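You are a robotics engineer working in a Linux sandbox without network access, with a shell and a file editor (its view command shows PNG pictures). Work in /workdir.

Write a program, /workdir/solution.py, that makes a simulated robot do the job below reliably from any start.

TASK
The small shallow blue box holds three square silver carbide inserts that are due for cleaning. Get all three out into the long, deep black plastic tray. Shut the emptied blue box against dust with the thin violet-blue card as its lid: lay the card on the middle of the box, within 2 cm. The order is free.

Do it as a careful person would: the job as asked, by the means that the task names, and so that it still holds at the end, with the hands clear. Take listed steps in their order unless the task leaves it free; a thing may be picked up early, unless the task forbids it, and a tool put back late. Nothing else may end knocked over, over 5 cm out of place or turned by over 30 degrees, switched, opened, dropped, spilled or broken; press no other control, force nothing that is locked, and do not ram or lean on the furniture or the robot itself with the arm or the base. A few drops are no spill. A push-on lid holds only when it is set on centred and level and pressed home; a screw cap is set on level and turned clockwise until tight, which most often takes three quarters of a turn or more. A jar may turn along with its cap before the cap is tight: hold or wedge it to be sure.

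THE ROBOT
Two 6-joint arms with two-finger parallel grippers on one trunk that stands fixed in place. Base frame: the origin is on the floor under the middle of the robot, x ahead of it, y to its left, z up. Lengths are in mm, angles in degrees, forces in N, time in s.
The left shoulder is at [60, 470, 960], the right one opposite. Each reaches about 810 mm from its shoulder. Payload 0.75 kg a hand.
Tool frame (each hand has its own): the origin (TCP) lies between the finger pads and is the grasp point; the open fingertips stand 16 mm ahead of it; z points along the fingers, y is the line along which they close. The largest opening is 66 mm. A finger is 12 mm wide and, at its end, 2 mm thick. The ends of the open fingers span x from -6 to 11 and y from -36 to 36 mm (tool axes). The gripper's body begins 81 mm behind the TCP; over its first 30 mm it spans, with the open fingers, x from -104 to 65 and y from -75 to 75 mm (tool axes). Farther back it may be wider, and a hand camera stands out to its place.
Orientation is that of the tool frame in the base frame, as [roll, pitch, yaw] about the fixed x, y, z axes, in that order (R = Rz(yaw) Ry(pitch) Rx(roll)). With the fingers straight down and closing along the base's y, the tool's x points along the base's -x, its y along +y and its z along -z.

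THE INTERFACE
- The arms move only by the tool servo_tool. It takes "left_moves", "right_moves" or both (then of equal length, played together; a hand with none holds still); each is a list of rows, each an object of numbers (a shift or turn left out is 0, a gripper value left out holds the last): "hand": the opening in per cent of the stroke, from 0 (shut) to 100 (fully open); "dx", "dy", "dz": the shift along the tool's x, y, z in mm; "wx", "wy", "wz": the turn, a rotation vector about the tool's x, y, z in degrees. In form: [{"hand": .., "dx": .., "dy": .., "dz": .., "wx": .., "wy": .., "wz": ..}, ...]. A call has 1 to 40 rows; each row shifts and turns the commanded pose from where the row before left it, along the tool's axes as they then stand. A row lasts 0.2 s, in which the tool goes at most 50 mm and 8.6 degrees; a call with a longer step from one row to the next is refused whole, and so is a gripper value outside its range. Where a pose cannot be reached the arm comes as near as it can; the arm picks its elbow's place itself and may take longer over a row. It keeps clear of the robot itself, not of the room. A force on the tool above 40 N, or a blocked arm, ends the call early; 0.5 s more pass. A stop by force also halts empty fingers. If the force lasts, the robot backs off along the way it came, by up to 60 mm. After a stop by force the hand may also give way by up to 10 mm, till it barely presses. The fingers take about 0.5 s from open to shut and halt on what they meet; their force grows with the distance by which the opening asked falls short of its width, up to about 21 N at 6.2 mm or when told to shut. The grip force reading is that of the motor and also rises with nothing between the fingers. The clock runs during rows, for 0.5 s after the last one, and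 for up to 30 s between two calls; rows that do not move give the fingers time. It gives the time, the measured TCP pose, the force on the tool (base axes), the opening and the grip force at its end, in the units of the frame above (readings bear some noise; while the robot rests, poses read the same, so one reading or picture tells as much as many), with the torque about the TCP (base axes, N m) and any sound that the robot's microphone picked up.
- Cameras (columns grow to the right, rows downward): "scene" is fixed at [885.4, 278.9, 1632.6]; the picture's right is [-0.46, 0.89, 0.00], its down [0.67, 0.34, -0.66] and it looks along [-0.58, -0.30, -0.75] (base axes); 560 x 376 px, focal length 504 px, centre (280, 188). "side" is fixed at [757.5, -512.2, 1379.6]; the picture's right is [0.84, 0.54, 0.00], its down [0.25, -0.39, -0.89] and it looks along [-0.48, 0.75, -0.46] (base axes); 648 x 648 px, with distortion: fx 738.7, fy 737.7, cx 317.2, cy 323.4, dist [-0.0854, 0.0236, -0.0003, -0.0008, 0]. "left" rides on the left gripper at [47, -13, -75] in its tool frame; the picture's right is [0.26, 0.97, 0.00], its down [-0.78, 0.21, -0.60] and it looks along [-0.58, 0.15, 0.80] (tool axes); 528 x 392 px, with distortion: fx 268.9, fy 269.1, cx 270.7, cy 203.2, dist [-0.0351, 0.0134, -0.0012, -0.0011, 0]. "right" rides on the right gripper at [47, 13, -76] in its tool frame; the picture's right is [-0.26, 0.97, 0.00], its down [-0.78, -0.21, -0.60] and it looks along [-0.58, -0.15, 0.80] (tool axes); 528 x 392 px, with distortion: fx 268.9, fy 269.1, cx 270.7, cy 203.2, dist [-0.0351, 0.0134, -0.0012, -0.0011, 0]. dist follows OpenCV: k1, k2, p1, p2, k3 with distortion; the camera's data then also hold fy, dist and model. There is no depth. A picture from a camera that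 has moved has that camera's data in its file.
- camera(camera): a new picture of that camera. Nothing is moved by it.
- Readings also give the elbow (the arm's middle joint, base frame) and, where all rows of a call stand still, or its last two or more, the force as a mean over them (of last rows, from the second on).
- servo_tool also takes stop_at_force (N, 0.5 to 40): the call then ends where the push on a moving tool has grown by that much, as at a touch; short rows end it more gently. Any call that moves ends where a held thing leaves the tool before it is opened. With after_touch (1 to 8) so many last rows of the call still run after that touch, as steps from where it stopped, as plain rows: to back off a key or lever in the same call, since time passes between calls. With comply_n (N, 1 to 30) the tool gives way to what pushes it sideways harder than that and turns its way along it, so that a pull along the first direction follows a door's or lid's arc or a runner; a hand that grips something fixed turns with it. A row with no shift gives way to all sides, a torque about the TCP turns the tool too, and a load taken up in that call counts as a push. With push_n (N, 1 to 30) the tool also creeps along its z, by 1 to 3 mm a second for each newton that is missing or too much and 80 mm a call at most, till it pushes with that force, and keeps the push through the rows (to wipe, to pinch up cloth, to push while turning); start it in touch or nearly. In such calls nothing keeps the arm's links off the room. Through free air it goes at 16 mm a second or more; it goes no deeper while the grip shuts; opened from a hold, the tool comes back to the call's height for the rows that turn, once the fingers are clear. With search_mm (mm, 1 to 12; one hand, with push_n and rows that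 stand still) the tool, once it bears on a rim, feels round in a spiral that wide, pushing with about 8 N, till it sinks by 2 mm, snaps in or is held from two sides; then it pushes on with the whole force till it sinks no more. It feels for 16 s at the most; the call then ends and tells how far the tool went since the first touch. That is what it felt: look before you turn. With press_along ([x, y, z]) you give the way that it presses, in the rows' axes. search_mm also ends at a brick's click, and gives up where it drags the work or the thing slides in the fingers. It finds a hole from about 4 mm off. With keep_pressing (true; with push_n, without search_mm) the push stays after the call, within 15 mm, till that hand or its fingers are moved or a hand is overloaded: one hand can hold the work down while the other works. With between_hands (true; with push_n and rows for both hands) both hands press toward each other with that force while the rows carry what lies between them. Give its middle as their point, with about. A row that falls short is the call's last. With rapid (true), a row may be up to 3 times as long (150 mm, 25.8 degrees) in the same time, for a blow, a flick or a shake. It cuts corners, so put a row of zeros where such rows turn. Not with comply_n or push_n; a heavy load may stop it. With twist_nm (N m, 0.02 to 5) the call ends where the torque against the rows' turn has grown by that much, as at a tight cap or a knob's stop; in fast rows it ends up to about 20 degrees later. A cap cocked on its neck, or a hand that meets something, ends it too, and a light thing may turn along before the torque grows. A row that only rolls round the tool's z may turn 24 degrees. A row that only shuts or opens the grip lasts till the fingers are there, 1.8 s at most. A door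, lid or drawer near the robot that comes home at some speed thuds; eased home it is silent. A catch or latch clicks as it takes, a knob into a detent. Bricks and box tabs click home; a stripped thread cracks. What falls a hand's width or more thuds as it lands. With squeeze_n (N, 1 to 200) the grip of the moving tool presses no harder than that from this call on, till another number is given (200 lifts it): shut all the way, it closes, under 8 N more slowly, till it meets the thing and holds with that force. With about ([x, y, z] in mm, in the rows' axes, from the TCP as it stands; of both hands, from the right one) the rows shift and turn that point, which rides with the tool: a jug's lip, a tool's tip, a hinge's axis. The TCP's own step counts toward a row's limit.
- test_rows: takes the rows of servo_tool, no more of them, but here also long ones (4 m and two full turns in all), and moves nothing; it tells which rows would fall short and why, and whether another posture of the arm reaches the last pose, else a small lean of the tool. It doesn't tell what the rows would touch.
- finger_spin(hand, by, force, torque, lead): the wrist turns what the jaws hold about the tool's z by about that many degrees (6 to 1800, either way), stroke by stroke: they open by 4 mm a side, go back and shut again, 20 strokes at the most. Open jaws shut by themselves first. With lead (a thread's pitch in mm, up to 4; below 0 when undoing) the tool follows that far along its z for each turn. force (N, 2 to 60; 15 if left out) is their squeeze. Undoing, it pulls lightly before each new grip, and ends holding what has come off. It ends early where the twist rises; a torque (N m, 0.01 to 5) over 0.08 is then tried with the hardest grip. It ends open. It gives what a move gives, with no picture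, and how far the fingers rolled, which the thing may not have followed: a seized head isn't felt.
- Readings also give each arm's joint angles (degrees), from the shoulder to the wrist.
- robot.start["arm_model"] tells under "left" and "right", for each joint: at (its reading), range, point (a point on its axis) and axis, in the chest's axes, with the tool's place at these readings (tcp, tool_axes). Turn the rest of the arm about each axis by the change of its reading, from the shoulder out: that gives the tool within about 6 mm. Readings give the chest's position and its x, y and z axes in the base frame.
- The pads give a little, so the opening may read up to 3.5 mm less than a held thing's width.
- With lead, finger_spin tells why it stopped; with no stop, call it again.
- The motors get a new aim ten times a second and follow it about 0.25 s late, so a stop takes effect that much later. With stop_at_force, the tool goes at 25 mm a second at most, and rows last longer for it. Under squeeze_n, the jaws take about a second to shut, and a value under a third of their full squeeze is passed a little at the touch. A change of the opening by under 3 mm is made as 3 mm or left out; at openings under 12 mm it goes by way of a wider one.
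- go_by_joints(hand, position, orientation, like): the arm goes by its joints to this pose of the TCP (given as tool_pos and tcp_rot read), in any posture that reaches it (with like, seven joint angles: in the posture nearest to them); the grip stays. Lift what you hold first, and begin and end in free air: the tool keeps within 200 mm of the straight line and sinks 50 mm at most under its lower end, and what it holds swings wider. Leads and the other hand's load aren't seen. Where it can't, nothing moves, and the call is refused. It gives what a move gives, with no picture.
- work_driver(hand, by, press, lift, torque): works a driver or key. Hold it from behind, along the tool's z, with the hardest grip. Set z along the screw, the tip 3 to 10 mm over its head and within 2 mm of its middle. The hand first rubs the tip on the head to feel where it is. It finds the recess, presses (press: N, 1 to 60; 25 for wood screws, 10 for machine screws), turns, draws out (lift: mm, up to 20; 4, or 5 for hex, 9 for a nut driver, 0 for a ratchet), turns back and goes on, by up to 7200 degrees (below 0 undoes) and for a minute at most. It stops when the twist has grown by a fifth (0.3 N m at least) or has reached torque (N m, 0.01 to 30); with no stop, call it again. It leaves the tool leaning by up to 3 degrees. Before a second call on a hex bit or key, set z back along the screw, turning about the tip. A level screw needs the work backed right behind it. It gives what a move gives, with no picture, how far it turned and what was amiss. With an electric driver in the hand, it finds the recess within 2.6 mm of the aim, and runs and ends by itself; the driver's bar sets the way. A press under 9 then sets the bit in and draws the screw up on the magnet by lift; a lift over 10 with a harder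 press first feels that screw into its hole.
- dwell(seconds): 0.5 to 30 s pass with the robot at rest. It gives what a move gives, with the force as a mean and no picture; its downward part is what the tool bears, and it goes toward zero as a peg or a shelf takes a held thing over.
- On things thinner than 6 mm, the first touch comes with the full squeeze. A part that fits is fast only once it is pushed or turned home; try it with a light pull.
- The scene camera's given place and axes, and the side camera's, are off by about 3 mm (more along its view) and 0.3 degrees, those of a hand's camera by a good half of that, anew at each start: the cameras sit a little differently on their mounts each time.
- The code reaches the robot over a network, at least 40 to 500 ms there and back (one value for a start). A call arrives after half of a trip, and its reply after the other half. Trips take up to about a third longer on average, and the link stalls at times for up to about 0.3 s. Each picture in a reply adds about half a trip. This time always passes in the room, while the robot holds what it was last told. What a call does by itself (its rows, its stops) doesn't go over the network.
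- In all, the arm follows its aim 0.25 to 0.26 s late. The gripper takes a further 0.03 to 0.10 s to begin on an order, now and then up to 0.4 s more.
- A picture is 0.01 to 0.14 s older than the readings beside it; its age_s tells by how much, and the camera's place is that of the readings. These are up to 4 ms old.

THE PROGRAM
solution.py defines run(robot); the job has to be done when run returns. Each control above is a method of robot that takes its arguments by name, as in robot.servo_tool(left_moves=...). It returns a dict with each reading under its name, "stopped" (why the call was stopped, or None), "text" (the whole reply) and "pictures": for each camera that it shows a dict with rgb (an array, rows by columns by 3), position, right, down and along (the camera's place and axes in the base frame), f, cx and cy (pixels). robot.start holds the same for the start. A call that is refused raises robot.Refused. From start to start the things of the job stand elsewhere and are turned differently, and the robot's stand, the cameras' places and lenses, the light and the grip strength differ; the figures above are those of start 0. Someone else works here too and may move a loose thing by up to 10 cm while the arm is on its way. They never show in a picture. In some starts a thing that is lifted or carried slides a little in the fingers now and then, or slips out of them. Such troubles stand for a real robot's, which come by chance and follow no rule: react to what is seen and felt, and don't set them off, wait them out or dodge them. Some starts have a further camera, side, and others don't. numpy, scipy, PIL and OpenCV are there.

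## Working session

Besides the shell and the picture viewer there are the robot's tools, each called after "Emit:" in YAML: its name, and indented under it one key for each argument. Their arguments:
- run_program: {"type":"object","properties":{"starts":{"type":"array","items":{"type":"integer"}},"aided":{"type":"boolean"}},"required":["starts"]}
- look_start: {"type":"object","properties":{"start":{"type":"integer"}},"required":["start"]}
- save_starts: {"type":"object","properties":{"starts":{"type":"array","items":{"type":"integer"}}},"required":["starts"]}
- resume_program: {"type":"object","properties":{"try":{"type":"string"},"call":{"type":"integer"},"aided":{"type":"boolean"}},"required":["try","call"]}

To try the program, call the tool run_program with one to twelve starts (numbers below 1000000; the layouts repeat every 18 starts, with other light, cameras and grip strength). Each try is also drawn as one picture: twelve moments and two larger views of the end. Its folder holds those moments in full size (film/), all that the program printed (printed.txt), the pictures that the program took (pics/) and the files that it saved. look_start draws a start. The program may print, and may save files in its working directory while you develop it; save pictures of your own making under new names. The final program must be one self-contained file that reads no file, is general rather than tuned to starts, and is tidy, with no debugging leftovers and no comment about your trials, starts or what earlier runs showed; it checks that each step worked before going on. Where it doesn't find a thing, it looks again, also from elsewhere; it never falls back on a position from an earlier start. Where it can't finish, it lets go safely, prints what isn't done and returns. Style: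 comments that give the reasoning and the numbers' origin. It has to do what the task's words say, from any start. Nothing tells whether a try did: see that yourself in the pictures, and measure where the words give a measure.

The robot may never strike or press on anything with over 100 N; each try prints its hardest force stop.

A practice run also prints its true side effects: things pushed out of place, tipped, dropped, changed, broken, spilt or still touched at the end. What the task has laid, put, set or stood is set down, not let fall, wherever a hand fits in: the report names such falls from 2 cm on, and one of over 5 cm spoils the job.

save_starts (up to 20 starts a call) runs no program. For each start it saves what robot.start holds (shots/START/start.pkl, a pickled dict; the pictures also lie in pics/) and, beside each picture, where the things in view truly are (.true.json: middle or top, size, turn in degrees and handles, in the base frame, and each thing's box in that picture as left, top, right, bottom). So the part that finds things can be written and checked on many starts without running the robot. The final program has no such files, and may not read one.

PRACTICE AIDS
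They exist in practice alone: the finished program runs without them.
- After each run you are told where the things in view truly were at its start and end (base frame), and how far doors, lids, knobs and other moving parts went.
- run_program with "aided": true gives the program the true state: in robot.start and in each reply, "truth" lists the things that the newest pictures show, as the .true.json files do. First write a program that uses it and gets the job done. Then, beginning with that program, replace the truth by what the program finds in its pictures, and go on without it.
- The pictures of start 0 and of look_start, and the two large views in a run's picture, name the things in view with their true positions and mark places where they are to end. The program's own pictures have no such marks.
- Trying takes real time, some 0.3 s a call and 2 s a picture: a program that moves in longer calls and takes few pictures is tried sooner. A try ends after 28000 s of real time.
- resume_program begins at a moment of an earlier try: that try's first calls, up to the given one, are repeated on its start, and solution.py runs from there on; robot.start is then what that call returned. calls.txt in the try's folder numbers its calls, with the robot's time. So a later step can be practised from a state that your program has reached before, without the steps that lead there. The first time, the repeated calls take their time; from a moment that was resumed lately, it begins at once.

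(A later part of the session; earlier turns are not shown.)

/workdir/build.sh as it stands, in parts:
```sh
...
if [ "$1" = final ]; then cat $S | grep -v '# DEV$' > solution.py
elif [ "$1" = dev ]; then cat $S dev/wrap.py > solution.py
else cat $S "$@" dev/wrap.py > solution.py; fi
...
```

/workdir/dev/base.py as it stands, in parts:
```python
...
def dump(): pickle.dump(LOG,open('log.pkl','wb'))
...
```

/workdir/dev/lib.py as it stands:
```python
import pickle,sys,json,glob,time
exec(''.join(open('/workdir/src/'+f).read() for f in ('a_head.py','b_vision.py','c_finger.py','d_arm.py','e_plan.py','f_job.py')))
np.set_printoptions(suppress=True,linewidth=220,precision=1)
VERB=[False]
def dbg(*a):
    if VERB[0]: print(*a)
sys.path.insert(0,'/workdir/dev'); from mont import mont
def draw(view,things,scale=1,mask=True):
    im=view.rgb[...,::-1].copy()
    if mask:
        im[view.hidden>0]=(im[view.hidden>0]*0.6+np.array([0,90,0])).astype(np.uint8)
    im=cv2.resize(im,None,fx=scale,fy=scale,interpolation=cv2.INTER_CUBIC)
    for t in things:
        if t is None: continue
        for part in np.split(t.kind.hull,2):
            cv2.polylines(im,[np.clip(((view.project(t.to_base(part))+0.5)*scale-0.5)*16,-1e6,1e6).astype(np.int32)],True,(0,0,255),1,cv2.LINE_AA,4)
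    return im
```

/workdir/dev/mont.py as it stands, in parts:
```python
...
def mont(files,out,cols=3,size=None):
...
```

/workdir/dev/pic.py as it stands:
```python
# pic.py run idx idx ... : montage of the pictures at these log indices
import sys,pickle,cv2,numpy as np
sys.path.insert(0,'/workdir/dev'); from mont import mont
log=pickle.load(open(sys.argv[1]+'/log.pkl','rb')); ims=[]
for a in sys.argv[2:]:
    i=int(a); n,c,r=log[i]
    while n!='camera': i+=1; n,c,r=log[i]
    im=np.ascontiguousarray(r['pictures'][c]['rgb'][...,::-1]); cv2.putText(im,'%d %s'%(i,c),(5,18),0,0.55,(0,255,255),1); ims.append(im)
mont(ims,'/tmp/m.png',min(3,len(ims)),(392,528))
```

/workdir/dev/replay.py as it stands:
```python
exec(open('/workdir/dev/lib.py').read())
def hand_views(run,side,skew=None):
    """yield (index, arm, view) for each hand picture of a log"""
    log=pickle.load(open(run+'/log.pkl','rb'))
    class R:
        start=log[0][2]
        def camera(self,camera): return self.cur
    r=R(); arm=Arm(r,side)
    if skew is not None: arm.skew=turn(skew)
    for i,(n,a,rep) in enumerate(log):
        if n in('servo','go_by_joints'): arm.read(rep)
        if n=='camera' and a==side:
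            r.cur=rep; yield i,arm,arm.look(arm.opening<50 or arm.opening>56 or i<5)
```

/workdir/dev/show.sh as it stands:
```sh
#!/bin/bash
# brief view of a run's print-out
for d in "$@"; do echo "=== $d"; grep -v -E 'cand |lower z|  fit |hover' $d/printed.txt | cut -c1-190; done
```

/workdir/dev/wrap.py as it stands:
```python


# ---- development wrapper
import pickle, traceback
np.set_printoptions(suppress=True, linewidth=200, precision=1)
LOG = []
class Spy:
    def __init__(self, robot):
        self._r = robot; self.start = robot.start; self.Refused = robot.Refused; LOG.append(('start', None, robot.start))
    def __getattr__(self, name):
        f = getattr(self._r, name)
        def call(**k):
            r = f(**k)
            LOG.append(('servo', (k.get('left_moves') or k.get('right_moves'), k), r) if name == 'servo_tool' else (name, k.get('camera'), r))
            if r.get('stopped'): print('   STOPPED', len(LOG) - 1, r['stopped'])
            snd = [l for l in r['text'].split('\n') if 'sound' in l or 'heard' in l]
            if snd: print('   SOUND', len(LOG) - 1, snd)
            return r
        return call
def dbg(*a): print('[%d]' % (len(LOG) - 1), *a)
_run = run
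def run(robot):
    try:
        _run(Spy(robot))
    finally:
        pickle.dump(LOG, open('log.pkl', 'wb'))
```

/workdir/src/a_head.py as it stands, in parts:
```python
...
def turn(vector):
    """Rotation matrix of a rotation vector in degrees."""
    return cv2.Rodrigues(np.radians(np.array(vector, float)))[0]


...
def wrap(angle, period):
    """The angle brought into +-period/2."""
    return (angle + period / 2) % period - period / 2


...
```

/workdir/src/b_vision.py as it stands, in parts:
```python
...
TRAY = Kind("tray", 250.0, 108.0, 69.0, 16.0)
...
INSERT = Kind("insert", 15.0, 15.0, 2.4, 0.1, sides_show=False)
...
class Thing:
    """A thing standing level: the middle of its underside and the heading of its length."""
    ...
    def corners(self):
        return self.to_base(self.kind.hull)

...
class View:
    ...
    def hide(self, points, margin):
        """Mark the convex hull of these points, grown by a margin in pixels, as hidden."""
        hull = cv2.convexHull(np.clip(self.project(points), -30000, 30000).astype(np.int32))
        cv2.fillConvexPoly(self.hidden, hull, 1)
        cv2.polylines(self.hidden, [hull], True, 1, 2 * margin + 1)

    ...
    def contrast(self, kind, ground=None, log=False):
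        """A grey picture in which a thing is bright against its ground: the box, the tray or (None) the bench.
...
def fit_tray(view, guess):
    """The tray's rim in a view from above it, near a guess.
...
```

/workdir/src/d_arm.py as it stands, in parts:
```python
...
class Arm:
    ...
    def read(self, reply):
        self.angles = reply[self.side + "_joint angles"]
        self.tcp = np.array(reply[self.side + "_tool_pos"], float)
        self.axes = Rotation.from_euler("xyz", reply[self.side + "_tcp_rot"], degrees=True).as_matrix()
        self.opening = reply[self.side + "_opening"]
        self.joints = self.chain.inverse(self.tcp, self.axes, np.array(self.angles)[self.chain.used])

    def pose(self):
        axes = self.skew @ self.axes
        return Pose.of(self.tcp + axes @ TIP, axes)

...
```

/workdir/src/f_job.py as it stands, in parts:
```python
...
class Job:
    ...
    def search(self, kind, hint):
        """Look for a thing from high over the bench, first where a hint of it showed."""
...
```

```bash
cd /workdir && python3 - <<'E'
s=open('dev/wrap.py').read()
s=s.replace("def dbg(*a): print('[%d]' % (len(LOG) - 1), *a)","""import builtins
DBG = []
def dbg(*a): DBG.append('[%d] ' % (len(LOG) - 1) + ' '.join(map(str, a)))
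def print(*a):
    dbg(*a); builtins.print('[%d]' % (len(LOG) - 1), ' '.join(map(str, a))[:110])""")
s=s.replace("        pickle.dump(LOG","        open('dbg.txt', 'w').write('\\n'.join(DBG) + '\\n')\n        pickle.dump(LOG")
s=s.replace("if r.get('stopped'): print(","if r.get('stopped'): dbg(")
open('dev/wrap.py','w').write(s)
open('dev/show.sh','w').write('''#!/bin/bash
# brief view of a run's print-out
for d in "$@"; do echo "=== $d"; f=$d/dbg.txt; [ -f $f ] || f=$d/printed.txt; grep -v -E 'cand |lower z|  fit |hover|scale|lid err|in hand' $f | cut -c1-170; done
''')
E
dev/show.sh runs/010_start11 | cut -c1-150
```

```text
=== runs/010_start11
[4] survey tray at (507.6, -18.0, 880.0), turned -88.5 0.88
[4] survey box at (392.0, -20.0, 880.0), turned -87.0 0.79
[4] survey card at (349.2, 151.2, 880.0), turned -88.5 0.86
[9]     tray tray at (513.9, -16.9, 878.7), turned -92.3 0.84 wrong 0.00
[9]     in tray [] 0
[11] take insert at (391.8, -42.1, 883.9), turned -2.3 hold(op 23 turn 270 lean -5 roll 0 shift [-0.7  0. ] cost 1.9 short 0.0 None)
[23]   down: off [ 0.2 -0.5 -0.7] tilt [-0.3  0.4 -0. ]
[24]   grip 14.0
[26] drop hold(op 22 turn 0 lean -15 roll 7 shift [72. -8.] cost 1.9 short 0.0 None) [519.  -89.1 881.3]
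[28]     tray tray at (510.5, -14.2, 879.2), turned -91.2 0.68 wrong 0.01
[28]     in tray [] 0
   STOPPED 30 stopped in row 1 (right hand): the held thing left the tool; the commanded pose is now the measured one
Trying again: a move didn't finish: stopped in row 1 (right hand): the held thing left the tool; the commanded pose is now the measured one
[38]     tray tray at (515.9, -16.8, 879.5), turned -92.2 0.71 wrong 0.04
[38]     in tray [insert at (514.6, -65.9, 883.5), turned 17.3] 1
[38] take insert at (389.0, -17.2, 883.5), turned -2.0 hold(op 23 turn 270 lean -10 roll 0 shift [0.6 0. ] cost 2.4 short 0.0 None)
[53]   down: off [ 1.   1.  -0.9] tilt [-0.9  0.1  0. ]
[54]   grip 14.0
[56] drop hold(op 22 turn 0 lean -20 roll 7 shift [16. -8.] cost 3.7 short 0.0 None) [523.3 -33.1 882.5]
[58]     tray tray at (504.9, -17.6, 878.1), turned -92.9 0.63 wrong 0.00
[58]     in tray [] 1
[71]     tray tray at (513.6, -14.6, 878.1), turned -92.3 0.80 wrong 0.07
[71]     in tray [insert at (512.8, -35.6, 882.1), turned 82.4, insert at (511.9, -62.7, 882.1), turned 16.9] 2
[73] take insert at (395.1, -1.7, 883.3), turned -2.8 hold(op 23 turn 180 lean -20 roll 0 shift [-2.9  0. ] cost 2.2 short 0.0 None)
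[89]   down: off [ 0.3  0.4 -1.3] tilt [-0.5 -0.2  0. ]
[90]   grip 14.0
[92] drop hold(op 22 turn 0 lean -25 roll 7 shift [-16.  -3.] cost 5.2 short 0.0 tray) [517.3   1.3 881.5]
   STOPPED 93 stopped in row 11 (right hand): the held thing left the tool; the commanded pose is now the measured one
Trying again: a move didn't finish: stopped in row 11 (right hand): the held thing left the tool; the commanded pose is now the measured one
[100]     tray tray at (513.2, -17.9, 879.5), turned -92.5 0.73 wrong 0.07
[100]     in tray [insert at (512.2, -41.1, 883.5), turned 82.7, insert at (511.5, -68.0, 883.5), turned 17.4] 2
[102]     tray tray at (512.2, -17.9, 879.5), turned -93.9 0.66 wrong 0.07
[102]     in tray [insert at (513.1, -41.9, 883.5), turned 82.8, insert at (512.4, -68.7, 883.5), turned 17.2] 2
[104]     tray tray at (504.1, -15.4, 879.5), turned -92.2 0.80 wrong 0.04
[104]     in tray [insert at (506.5, -64.3, 883.5), turned 18.2, insert at (507.0, -37.2, 883.5), turned 83.5] 2
[108] make room insert at (421.5, 3.0, 879.5), turned 26.3 box at (382.5, -22.3, 879.5), turned -86.7 [11.5  0.7  0. ] hold(op 0 turn 180 lean -15 rol
Trying again: no room for the fingers at the insert
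[112]     tray tray at (513.0, -17.6, 879.5), turned -92.3 0.77 wrong 0.07
[112]     in tray [insert at (512.1, -40.8, 883.5), turned 83.2, insert at (511.5, -67.7, 883.5), turned 17.5] 2
[114]     tray tray at (514.3, -17.9, 879.5), turned -92.7 0.68 wrong 0.07
[114]     in tray [insert at (513.1, -41.9, 883.5), turned 83.2, insert at (512.4, -68.8, 883.5), turned 17.4] 2
[116]     tray tray at (504.1, -15.0, 879.5), turned -92.2 0.82 wrong 0.04
[116]     in tray [insert at (506.3, -64.3, 883.5), turned 17.9, insert at (506.9, -37.2, 883.5), turned 83.5] 2
[120] make room insert at (422.0, 2.8, 879.5), turned 26.6 box at (383.0, -22.6, 879.5), turned -86.7 [11.6  0.7  0. ] hold(op 0 turn 180 lean -15 rol
Trying again: no room for the fingers at the insert
[124]     tray tray at (512.9, -18.2, 879.7), turned -92.4 0.88 wrong 0.07
[124]     in tray [insert at (512.0, -41.0, 883.7), turned 83.2, insert at (511.3, -67.9, 883.7), turned 17.6] 2
[126]     tray tray at (514.3, -17.4, 879.7), turned -92.7 0.66 wrong 0.07
[126]     in tray [insert at (513.1, -41.6, 883.7), turned 83.1, insert at (512.3, -68.4, 883.7), turned 17.1] 2
[128]     tray tray at (504.5, -14.3, 879.7), turned -92.4 0.80 wrong 0.04
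[128]     in tray [insert at (506.4, -64.0, 883.7), turned 18.0, insert at (507.1, -37.0, 883.7), turned 84.1] 2
[132] make room insert at (422.0, 3.5, 879.7), turned 26.3 box at (382.9, -21.7, 879.7), turned -86.5 [11.3  0.7  0. ] hold(op 0 turn 180 lean -15 rol
Trying again: no room for the fingers at the insert
[136]     tray tray at (512.6, -18.0, 879.7), turned -92.3 0.80 wrong 0.07
[136]     in tray [insert at (512.0, -40.3, 883.7), turned 83.1, insert at (511.3, -67.3, 883.7), turned 17.7] 2
[138]     tray tray at (513.9, -17.3, 879.7), turned -92.7 0.69 wrong 0.07
[138]     in tray [insert at (512.8, -41.2, 883.7), turned 82.6, insert at (512.0, -68.0, 883.7), turned 17.3] 2
[140]     tray tray at (504.3, -13.9, 879.7), turned -92.3 0.80 wrong 0.04
[140]     in tray [insert at (506.2, -63.5, 883.7), turned 18.3, insert at (506.8, -36.6, 883.7), turned 83.6] 2
[144] make room insert at (422.0, 3.6, 879.7), turned 26.9 box at (383.1, -21.6, 879.7), turned -86.5 [11.7  0.7  0. ] hold(op 0 turn 180 lean -15 rol
Trying again: no room for the fingers at the insert
[148]     tray tray at (512.7, -17.7, 879.7), turned -92.4 0.78 wrong 0.07
[148]     in tray [insert at (512.0, -40.5, 883.7), turned 82.6, insert at (511.3, -67.4, 883.7), turned 17.4] 2
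[150]     tray tray at (514.2, -17.1, 879.7), turned -92.6 0.65 wrong 0.07
[150]     in tray [insert at (513.1, -41.1, 883.7), turned 82.5, insert at (512.4, -68.0, 883.7), turned 17.5] 2
[152]     tray tray at (504.5, -13.2, 879.7), turned -92.2 0.84 wrong 0.04
[152]     in tray [insert at (506.5, -63.0, 883.7), turned 18.3, insert at (507.1, -36.0, 883.7), turned 82.6] 2
[157] make room insert at (422.1, 3.8, 879.7), turned 26.1 box at (383.3, -21.3, 879.7), turned -86.4 [11.5  0.7  0. ] hold(op 0 turn 180 lean -15 rol
Trying again: no room for the fingers at the insert
[161]     tray tray at (513.0, -17.3, 879.8), turned -92.5 0.76 wrong 0.07
[161]     in tray [insert at (512.0, -40.1, 883.8), turned 82.6, insert at (511.2, -67.1, 883.8), turned 17.4] 2
[163]     tray tray at (514.5, -17.4, 879.8), turned -92.8 0.67 wrong 0.07
[163]     in tray [insert at (513.4, -41.3, 883.8), turned 82.5, insert at (512.6, -68.2, 883.8), turned 17.4] 2
[165]     tray tray at (504.6, -13.6, 879.8), turned -92.2 0.81 wrong 0.04
[165]     in tray [insert at (506.4, -63.4, 883.8), turned 18.2, insert at (507.1, -36.4, 883.8), turned 83.6] 2
[169] make room insert at (421.9, 4.0, 879.8), turned 26.9 box at (383.2, -21.3, 879.8), turned -86.5 [11.9  0.7  0. ] hold(op 0 turn 180 lean -15 rol
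Trying again: no room for the fingers at the insert
[173]     tray tray at (512.9, -17.4, 879.4), turned -92.4 0.72 wrong 0.07
[173]     in tray [insert at (512.0, -40.0, 883.4), turned 82.6, insert at (511.3, -67.0, 883.4), turned 17.6] 2
[175]     tray tray at (514.4, -17.3, 879.4), turned -92.7 0.67 wrong 0.07
[175]     in tray [insert at (513.3, -41.0, 883.4), turned 82.8, insert at (512.6, -67.9, 883.4), turned 17.1] 2
[177]     tray tray at (504.4, -13.5, 879.4), turned -92.3 0.80 wrong 0.04
[177]     in tray [insert at (506.9, -36.2, 883.4), turned 83.3, insert at (506.3, -63.1, 883.4), turned 17.6] 2
[181] make room insert at (421.9, 3.9, 879.4), turned 26.8 box at (383.3, -21.1, 879.4), turned -86.4 [11.8  0.7  0. ] hold(op 0 turn 180 lean -15 rol
Trying again: no room for the fingers at the insert
[185]     tray tray at (513.0, -17.2, 879.8), turned -92.3 0.93 wrong 0.08
[185]     in tray [insert at (511.9, -40.0, 883.8), turned 82.6, insert at (511.3, -66.9, 883.8), turned 17.8] 2
[188]     tray tray at (514.8, -17.3, 879.8), turned -92.7 0.70 wrong 0.08
[188]     in tray [insert at (513.6, -41.2, 883.8), turned 82.3, insert at (512.8, -68.0, 883.8), turned 17.3] 2
[190]     tray tray at (504.5, -13.3, 879.8), turned -92.2 0.81 wrong 0.04
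[190]     in tray [insert at (506.3, -63.0, 883.8), turned 17.6, insert at (507.0, -36.0, 883.8), turned 83.8] 2
[194] make room insert at (421.8, 3.8, 879.8), turned 25.9 box at (383.1, -21.3, 879.8), turned -86.4 [11.5  0.7  0. ] hold(op 0 turn 180 lean -15 rol
Trying again: no room for the fingers at the insert
[198]     tray tray at (513.0, -17.3, 879.8), turned -92.4 0.73 wrong 0.08
[198]     in tray [insert at (512.1, -40.3, 883.8), turned 82.9, insert at (511.3, -67.2, 883.8), turned 17.4] 2
[200]     tray tray at (514.4, -17.3, 879.8), turned -92.7 0.66 wrong 0.08
[200]     in tray [insert at (513.3, -41.1, 883.8), turned 82.8, insert at (512.5, -68.0, 883.8), turned 17.6] 2
[202]     tray tray at (504.7, -13.4, 879.8), turned -92.3 0.82 wrong 0.04
[202]     in tray [insert at (506.4, -63.2, 883.8), turned 18.1, insert at (507.0, -36.2, 883.8), turned 82.9] 2
[206] make room insert at (421.9, 3.9, 879.8), turned 26.8 box at (383.0, -21.3, 879.8), turned -86.4 [11.6  0.7  0. ] hold(op 0 turn 180 lean -15 rol
Trying again: no room for the fingers at the insert
[210]     tray tray at (512.4, -17.6, 879.6), turned -92.4 0.81 wrong 0.08
[210]     in tray [insert at (511.7, -40.4, 883.6), turned 82.8, insert at (511.0, -67.3, 883.6), turned 17.5] 2
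[212]     tray tray at (514.3, -17.3, 879.6), turned -92.7 0.66 wrong 0.08
[212]     in tray [insert at (513.2, -41.2, 883.6), turned 83.0, insert at (512.4, -68.0, 883.6), turned 17.4] 2
[214]     tray tray at (504.5, -13.4, 879.6), turned -92.3 0.80 wrong 0.04
[214]     in tray [insert at (506.3, -63.1, 883.6), turned 17.6, insert at (506.9, -36.1, 883.6), turned 83.1] 2
[218] make room insert at (421.7, 3.5, 879.6), turned 26.0 box at (382.9, -21.4, 879.6), turned -86.4 [11.5  0.7  0. ] hold(op 0 turn 180 lean -15 rol
Trying again: no room for the fingers at the insert
[222]     tray tray at (512.6, -18.2, 879.7), turned -93.2 0.73 wrong 0.07
[222]     in tray [insert at (511.7, -41.0, 883.7), turned 82.5, insert at (511.0, -68.0, 883.7), turned 17.5] 2
[224]     tray tray at (514.5, -17.3, 879.7), turned -92.6 0.66 wrong 0.07
[224]     in tray [insert at (513.4, -41.2, 883.7), turned 82.4, insert at (512.6, -68.1, 883.7), turned 17.4] 2
[226]     tray tray at (504.4, -13.5, 879.7), turned -92.2 0.79 wrong 0.04
[226]     in tray [insert at (506.2, -63.1, 883.7), turned 17.9, insert at (506.8, -36.2, 883.7), turned 83.4] 2
[230] make room insert at (421.9, 4.1, 879.7), turned 26.2 box at (382.9, -21.2, 879.7), turned -86.5 [11.4  0.7  0. ] hold(op 0 turn 180 lean -15 rol
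Trying again: no room for the fingers at the insert
[238]     tray tray at (508.8, -23.3, 879.3), turned -90.0 0.76 wrong 0.05
[238]     in tray [insert at (512.5, -68.9, 883.3), turned 20.3, insert at (512.1, -41.8, 883.3), turned 85.1] 2
[240] card plan (hold(op 64 turn 0 lean 15 roll 0 shift [1.5 0. ] cost 0.8 short 0.0 None), hold(op 61 turn 0 lean 15 roll 0 shift [1.5 0. ] cost 0.7 
[240] take card at (357.1, 152.0, 878.1), turned -90.2 hold(op 64 turn 0 lean 15 roll 0 shift [1.5 0. ] cost 0.8 short 0.0 None)
[250]   down: off [ 0.1  2.  -1.4] tilt [0.2 0.3 0. ]
[251]   grip 59.8
Trying again: the card isn't in the fingers
[258] card plan (hold(op 64 turn 0 lean 15 roll 0 shift [1.5 0. ] cost 0.8 short 0.0 None), hold(op 61 turn 0 lean 15 roll 0 shift [1.5 0. ] cost 0.8 
[258] take card at (357.7, 151.5, 877.9), turned -90.1 hold(op 64 turn 0 lean 15 roll 0 shift [1.5 0. ] cost 0.8 short 0.0 None)
[269]   down: off [-0.7  0.8 -1.3] tilt [0.1 0.3 0. ]
[270]   grip 53.5
[271] route [array([368.3,  61. , 910.6]), array([382.5, -26.7, 910.6])] hold(op 61 turn 0 lean 15 roll 0 shift [1.5 0. ] cost 1.0 short 0.0 None)
   STOPPED 272 stopped in row 6 (left hand): the held thing left the tool; the commanded pose is now the measured one
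Trying again: a move didn't finish: stopped in row 6 (left hand): the held thing left the tool; the commanded pose is now the measured one
[283] card plan (hold(op 64 turn 0 lean 15 roll 0 shift [1.5 0. ] cost 0.7 short 0.0 None), hold(op 61 turn 0 lean 15 roll 0 shift [1.5 0. ] cost 0.7 
[283] take card at (360.9, 107.9, 878.2), turned -86.7 hold(op 64 turn 0 lean 15 roll 0 shift [1.5 0. ] cost 0.7 short 0.0 None)
[295]   down: off [ 0.3  0.7 -1.4] tilt [0.5 0.6 0. ]
[296]   grip 53.5
[297] route [array([371.2,  39.6, 910.6]), array([382.3, -26.7, 910.6])] hold(op 61 turn 0 lean 15 roll 0 shift [1.5 0. ] cost 0.9 short 0.0 None)
   STOPPED 298 stopped in row 7 (left hand): the held thing left the tool; the commanded pose is now the measured one
Trying again: a move didn't finish: stopped in row 7 (left hand): the held thing left the tool; the commanded pose is now the measured one
[304]     at box card at (372.4, 50.0, 887.7), turned -83.4 0.58/0.88 [2.  0.2 0. ]
[306]     at box card at (371.9, 51.7, 890.2), turned -82.9 0.69/0.98 [11.9  1.1  0. ]
[306] lid card at (371.9, 51.7, 890.2), turned -82.9 box at (382.2, -25.2, 879.6), turned -86.9 0.24
[306] card plan (hold(op 64 turn 0 lean 0 roll 0 shift [0. 0.] cost 0.1 short 0.0 None), hold(op 61 turn 0 lean 0 roll 0 shift [0. 0.] cost 0.0 short 
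[306] take card at (371.9, 51.7, 890.2), turned -82.9 hold(op 64 turn 0 lean 0 roll 0 shift [0. 0.] cost 0.1 short 0.0 None)
[311]     at box card at (371.3, 53.6, 889.8), turned -83.4 0.66/1.00 [11.   1.1  0. ]
[313]     at box card at (370.9, 53.3, 890.4), turned -83.6 0.68/1.00 [10.9  1.1  0. ]
[315]     at box card at (370.7, 53.5, 890.7), turned -83.6 0.65/1.00 [11.   1.1  0. ]
[315]   down: off [-0.4 -0.9  1.6] tilt [ 0.6  0.4 -0. ]
[316]   grip 53.5
[317] route [array([366.4,  81.1, 910.6]), array([360.9, 107.9, 910.6])] hold(op 61 turn 0 lean 0 roll 0 shift [0. 0.] cost 0.1 short 0.0 None)
   STOPPED 318 stopped in row 4 (left hand): the held thing left the tool; the commanded pose is now the measured one
Trying again: a move didn't finish: stopped in row 4 (left hand): the held thing left the tool; the commanded pose is now the measured one
[324]     at box card at (367.6, 73.2, 879.7), turned -86.6 0.65/0.97 [1.5 0.1 0. ]
[326] card plan (hold(op 64 turn 0 lean 15 roll 0 shift [1.5 0. ] cost 0.7 short 0.0 None), hold(op 61 turn 0 lean 15 roll 0 shift [1.5 0. ] cost 0.9 
[326] take card at (367.6, 73.2, 879.7), turned -86.6 hold(op 64 turn 0 lean 15 roll 0 shift [1.5 0. ] cost 0.7 short 0.0 None)
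[330]     at box card at (365.5, 73.9, 877.9), turned -87.7 0.93/1.00 [-0.4  0.4  0. ]
[332]     at box card at (365.4, 73.9, 877.8), turned -87.7 0.95/0.98 [-0.5  0.1  0. ]
[336]     at box card at (364.9, 73.8, 878.2), turned -87.8 0.96/1.00 [-0.4 -0.   0. ]
[342]     at box card at (365.1, 73.8, 878.1), turned -87.8 0.95/0.99 [-0.3  0.1  0. ]
[342]   down: off [-0.6 -0.9 -1.4] tilt [0.5 0.4 0. ]
[343]   grip 53.5
[344] route [array([375.8,  22.5, 910.9]), array([382.7, -27.3, 910.9])] hold(op 61 turn 0 lean 15 roll 0 shift [1.5 0. ] cost 0.9 short 0.0 None)
[349]     box below box at (382.6, -19.8, 879.9), turned -84.0 0.0
[367]     at box card at (386.9, -22.2, 897.3), turned -86.9 0.92/0.95 [-1.2  0.1  0. ]
[367] lid card at (386.9, -22.2, 897.3), turned -86.9 box at (388.6, -29.8, 879.9), turned -88.5 -0.01
Not done: only 2 of the 3 inserts were seen in the tray
```

```bash
cd /workdir && python3 - <<'E'
import pickle,numpy as np
log=pickle.load(open('runs/010_start12/log.pkl','rb'))
for i in list(range(138,160)):
    n,a,r=log[i]
    if n!='camera':
        s='left'
        print(i,n,r['t'],len(a[0]) if a else None,r[s+'_tool_pos'],r[s+'_joint angles'],r[s+'_ft_force'],r[s+'_opening'],bool(r['stopped']))
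print(log[151][1][0]); print(log[153][1][0])
E
```

```text
138 servo 192.9 3 [381.0, -68.9, 926.1] [56.1, 49.2, 0.0, 40.3, 10.4, 72.9, 145.0] [-9.5, 13.9, -1.9] 53.4 False
140 servo 194.4 3 [380.7, -69.4, 921.0] [56.1, 50.7, 0.0, 38.3, 10.5, 74.4, 145.0] [-20.5, 29.4, -5.9] 53.4 False
141 servo 195.7 3 [380.6, -69.8, 916.8] [56.1, 51.2, 0.0, 38.1, 10.6, 74.5, 145.0] [-20.8, 29.1, -6.5] 53.4 False
142 servo 196.9 3 [380.6, -69.9, 916.8] [56.0, 51.2, 0.0, 38.1, 10.7, 74.5, 145.0] [-7.0, 9.9, 0.7] 53.4 False
143 servo 198.1 3 [380.5, -70.1, 914.0] [56.0, 52.0, 0.0, 37.1, 10.8, 75.2, 145.0] [-21.2, 29.3, -5.1] 53.4 False
144 servo 199.3 3 [381.4, -71.3, 913.3] [56.0, 52.0, 0.0, 37.3, 11.0, 74.6, 144.8] [9.3, -13.8, 9.0] 53.6 False
145 servo 200.6 3 [381.7, -71.8, 913.1] [55.9, 51.8, 0.0, 37.7, 11.1, 74.1, 144.8] [17.1, -26.1, 12.8] 53.6 False
146 servo 201.8 3 [381.1, -71.0, 913.3] [55.9, 51.8, 0.0, 37.7, 11.2, 74.4, 144.7] [-15.8, 22.7, -2.4] 53.6 False
147 servo 203.1 3 [381.1, -71.0, 913.2] [55.9, 51.8, 0.0, 37.7, 11.2, 74.4, 144.7] [0.2, 0.7, 7.7] 53.6 False
148 servo 204.3 3 [381.7, -72.0, 912.9] [55.9, 51.8, 0.0, 37.9, 11.3, 73.8, 144.7] [15.7, -23.7, 15.5] 53.6 False
149 servo 205.6 3 [381.7, -71.4, 913.0] [55.9, 51.8, 0.0, 37.8, 11.2, 74.1, 144.7] [-16.9, 22.8, 1.2] 53.6 False
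150 servo 208.0 4 [381.6, -71.3, 913.4] [55.9, 51.7, 0.0, 37.8, 11.2, 74.2, 144.7] [-4.1, 5.4, -1.9] 60.4 False
151 servo 209.8 5 [380.9, -71.9, 932.7] [55.9, 49.4, 0.0, 38.9, 11.5, 73.5, 145.1] [-13.7, 20.8, -6.9] 60.4 True
152 go_by_joints 210.7 None [379.3, -69.7, 928.5] [55.9, 49.8, 0.0, 38.7, 11.5, 74.4, 145.1] [-20.2, 29.8, -5.8] 60.4 False
153 servo 212.9 6 [377.7, -68.5, 973.4] [55.8, 45.4, 0.0, 39.1, 11.9, 74.9, 145.4] [-14.4, 22.0, -8.8] 60.4 True
154 go_by_joints 213.8 None [376.5, -67.0, 969.5] [55.8, 46.1, 0.0, 38.4, 11.8, 76.0, 145.5] [-19.7, 28.7, -8.3] 60.4 False
155 servo 215.1 4 [375.6, -66.8, 972.7] [55.8, 45.3, 0.0, 39.4, 12.0, 75.3, 145.6] [-10.5, 15.2, -5.7] 60.4 True
156 go_by_joints 215.9 None [374.5, -65.1, 968.4] [55.8, 45.8, 0.0, 39.0, 12.0, 76.3, 145.7] [-19.8, 28.9, -8.2] 60.4 False
157 servo 217.4 4 [373.3, -64.9, 974.2] [55.8, 45.0, 0.0, 39.6, 12.3, 76.0, 145.7] [22.0, -32.6, 6.1] 60.4 False
158 servo 221.8 19 [258.2, 381.8, 1139.7] [24.6, -25.7, 0.0, 99.6, -0.6, 104.7, 24.8] [10.8, -6.1, 9.9] 65.6 False
159 servo 225.8 16 [257.6, 382.3, 1139.6] [24.5, -25.8, 0.0, 99.7, -0.7, 104.7, 24.8] [7.5, -4.7, 5.1] 65.6 False
[{'dx': 16.892424319297554, 'dy': 0.3327200707088256, 'dz': -39.48912987260615, 'wx': 1.8827864835405173, 'wy': 4.097851574649374, 'wz': 0.39414048816356856}, {'dx': 4.818788278663821, 'dy': -0.6621322677915477, 'dz': -8.760270647706827, 'wx': 0.20823214252873948, 'wy': 0.47460144112208646, 'wz': 0.34145662603900584}, {'dx': -0.3101334700550451, 'dy': 0.7669762018372495, 'dz': -3.639305257920067, 'wx': 0.3036240555310429, 'wy': 0.36914343815027195, 'wz': -0.12466138753278083}, {'dx': 0.0}, {'dx': 0.0}]
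[{'dx': 9.521095713642685, 'dy': 0.38497638803052336, 'dz': -27.307407080144163, 'wx': 1.1975713761090905, 'wy': 1.960168679540629, 'wz': 0.4687423426591271}, {'dx': 5.138042180282264, 'dy': 0.03926097302449286, 'dz': -13.523595681548237, 'wx': 0.49208410327187146, 'wy': 0.858735998812616, 'wz': 0.08000784838546635}, {'dx': 4.647480461660029, 'dy': -1.367497585070644, 'dz': -13.692444460233203, 'wx': 0.5452394484022568, 'wy': 0.8553658307586608, 'wz': 0.20463673964764315}, {'dx': 4.043367688334758, 'dy': 1.8695806085997468, 'dz': -11.077980328751536, 'wx': 0.41383739083455656, 'wy': 1.5337582552035658, 'wz': -0.1693134627444453}, {'dx': 0.0}, {'dx': 0.0}]
```

```bash
cd /workdir && dev/show.sh runs/010_start14 | sed -n 1,42p | cut -c1-150; cat dev/tt1.py; python3 dev/pic.py runs/010_start14 240 244 281; cp /tmp/m.png /tmp/m1.png; python3 dev/pic.py runs/010_start11 106 108 306; python3 -c "
import cv2,numpy as np
cv2.imwrite('/tmp/m.png',np.vstack([cv2.imread('/tmp/m1.png'),cv2.imread('/tmp/m.png')]))"
```

```text
=== runs/010_start14
[4] survey tray at (464.4, 57.6, 880.0), turned -93.0 0.82
[4] survey box at (346.0, 28.0, 880.0), turned -91.5 0.8
[4] survey card at (307.8, 250.2, 880.0), turned -90.0 0.72
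[8]     tray tray at (478.6, 10.1, 880.4), turned -93.5 0.80 wrong 0.00
[8]     in tray [] 0
[10] take insert at (342.5, 15.8, 884.8), turned -1.1 hold(op 23 turn 270 lean 0 roll 0 shift [0. 0.] cost 0.0 short 0.0 None)
[22]   down: off [-0.7  0.6 -0.8] tilt [-0.6  0.4  0. ]
[23]   grip 14.2
[25] drop hold(op 22 turn 0 lean 10 roll 7 shift [-72.  -8.] cost 1.9 short 0.0 None) [491.   81.5 882.6]
[27]     tray tray at (475.2, 5.4, 880.8), turned -92.8 0.77 wrong 0.00
[27]     in tray [] 0
[40]     tray tray at (475.9, 5.7, 880.8), turned -93.0 0.71 wrong 0.03
[40]     in tray [insert at (486.3, 78.6, 884.8), turned -2.2] 1
[42] take insert at (339.8, 38.6, 884.1), turned -1.5 hold(op 23 turn 270 lean 10 roll 0 shift [1.4 0. ] cost 0.3 short 0.0 None)
[53]   down: off [ 0.2  1.  -0.7] tilt [0.1 0.4 0. ]
[54]   grip 14.2
[56] drop hold(op 22 turn 0 lean 15 roll 7 shift [-40.  -8.] cost 2.0 short 0.0 None) [485.9  45.2 883.5]
[58]     tray tray at (473.6, 6.4, 880.6), turned -93.2 1.00 wrong 0.01
[58]     in tray [] 1
[71]     tray tray at (474.6, 5.3, 880.6), turned -92.7 0.75 wrong 0.04
[71]     in tray [insert at (485.2, 77.9, 884.6), turned -1.5, insert at (482.6, 47.5, 884.6), turned -1.1] 2
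[73] take insert at (341.4, 53.8, 884.0), turned -1.1 hold(op 20 turn 270 lean 0 roll 0 shift [0. 0.] cost 0.9 short 0.0 None)
[83]   down: off [-0.7  0.7 -0.5] tilt [ 0.2  0.4 -0. ]
[84]   grip 14.2
[86] drop hold(op 22 turn 0 lean -10 roll 7 shift [-96.  -3.] cost 4.0 short 0.0 None) [482.2 101.1 882.8]
[88]     tray tray at (471.3, 1.9, 880.8), turned -92.2 0.42 wrong 0.04
[90] drop hold(op 22 turn 0 lean -10 roll 7 shift [-96.  -8.] cost 3.2 short 0.0 None) [483.6 100.8 882.8]
[92]     tray tray at (470.9, 2.3, 880.8), turned -92.7 0.36 wrong 0.04
[94] drop hold(op 22 turn 0 lean -10 roll 7 shift [-96.  -8.] cost 3.2 short 0.0 None) [483.6 100.8 882.8]
[96]     tray tray at (471.5, 1.8, 880.8), turned -92.0 0.42 wrong 0.05
[98] drop hold(op 22 turn 0 lean -10 roll 7 shift [-96.  -8.] cost 3.2 short 0.0 None) [483.6 100.8 882.8]
[100]     tray tray at (471.2, 1.4, 880.8), turned -92.1 0.37 wrong 0.04
Trying again: the tray isn't under the hand
[102] drop hold(op 22 turn 0 lean -10 roll 7 shift [-96.  -8.] cost 3.2 short 0.0 None) [483.6 100.8 882.8]
[104]     tray tray at (471.3, 2.8, 880.8), turned -92.3 0.43 wrong 0.04
[106] drop hold(op 22 turn 0 lean -10 roll 7 shift [-96.  -8.] cost 3.2 short 0.0 None) [483.6 100.8 882.8]
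[108]     tray tray at (470.9, 2.4, 880.8), turned -92.7 0.39 wrong 0.05
[110] drop hold(op 22 turn 0 lean -10 roll 7 shift [-96.  -8.] cost 3.2 short 0.0 None) [483.6 100.8 882.8]
[112]     tray tray at (470.8, 2.6, 880.8), turned -92.8 0.40 wrong 0.05
[114] drop hold(op 22 turn 0 lean -10 roll 7 shift [-96.  -8.] cost 3.2 short 0.0 None) [483.6 100.8 882.8]
[116]     tray tray at (472.5, -1.5, 880.8), turned -93.2 0.41 wrong 0.06
exec(open('/workdir/dev/replay.py').read())
ims=[]
for run,side,skew,idx,tray in (('runs/006_start1','left',[3,-3.6,0],(8,26,57,89,104),Thing(TRAY,[461,34,883],-91)),('runs/006_start2','right',[-0.4,3.2,0],(8,26,52,80),Thing(TRAY,[413,-116,879],-89))):
  for i,arm,v in hand_views(run,side,skew):
    if i in idx:
        for d,dy in (((0,0,0),0),((8,0,0),2),((-8,5,0),-3),((14,-10,0),0),((25,0,0),0),((0,40,0),0),((0,-40,0),0),((50,0,0),0),((0,0,0),10)):
            g=Thing(TRAY,tray.foot+d,tray.yaw+dy); t=time.time()
            f=fit_tray(v,g)
            print(i,d,dy,f,round(f.score,2),round(contradicted(v,f),2),round(time.time()-t,2))
```

View /tmp/m.png

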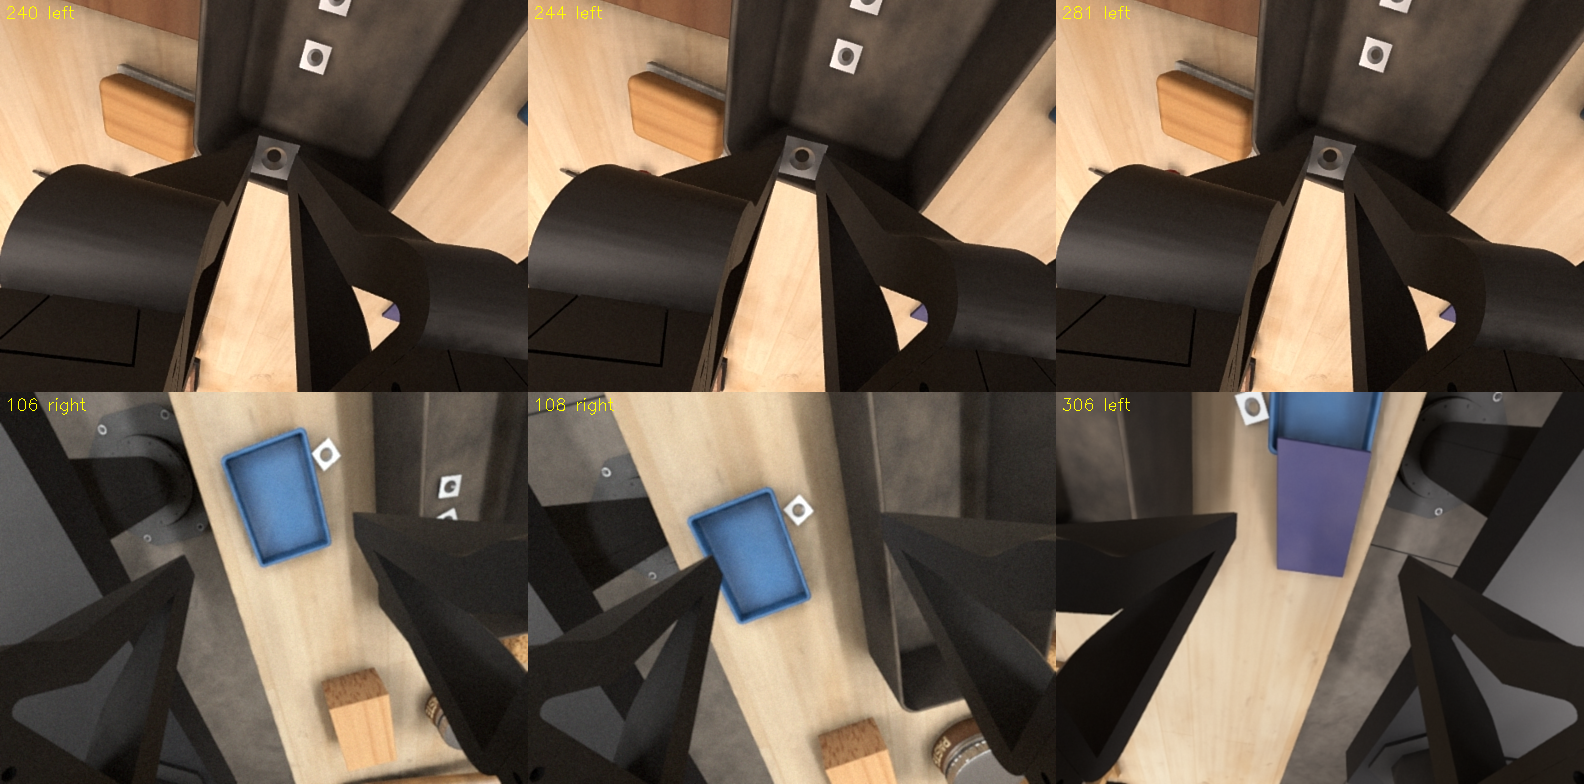

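```bash
cd /workdir && grep -E '^\[(71|73|83)\] +fit' runs/010_start14/printed.txt; cat > dev/tt2.py <<'E'
exec(open('/workdir/dev/replay.py').read())
import re
run=sys.argv[1]; side=sys.argv[2]; idx=list(map(int,sys.argv[3:]))
txt=open(run+'/dbg.txt' if glob.glob(run+'/dbg.txt') else run+'/printed.txt').read()
ims=[]
for i,arm,v in hand_views(run,side):
    sk=[m for m in re.finditer(r'\[(\d+)\] +fit .*\[([^\]]*)\]\n',txt) if int(m[1])<=i+1]
    if i in idx:
        m=re.search(r'\[%d\] +tray tray at \(([^)]*)\), turned (\S+)'%i,txt)
        g=Thing(TRAY,eval(m[1]),float(m[2]))
        v.hide(Thing(INSERT, arm.pose().tip, arm.pose().yaw).corners(), 12)
        f=fit_tray(v,g); print(i,f,f.score)
        im=draw(v,[f],2); ims.append(im)
        c=v.contrast(TRAY); c=cv2.normalize(c,None,0,255,cv2.NORM_MINMAX).astype(np.uint8); ims.append(cv2.resize(cv2.cvtColor(c,cv2.COLOR_GRAY2BGR),None,fx=2,fy=2))
    if sk: arm.skew=turn(np.array(sk[-1][2].split(),float))
mont(ims,'/tmp/m.png',2,(784,1056))
E
python3 dev/tt2.py runs/010_start14 left 88
```

```text
[73]     fit box at (335.2, 38.7, 880.0), turned -91.2 0.91/1.00 [ 0.4 -2.   0. ]
[83]     fit box at (334.2, 35.7, 880.8), turned -90.8 0.58/1.00 [-0.3 -1.7  0. ]
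88 tray at (471.1, 1.9, 880.8), turned -92.3 0.4198740377886634
```

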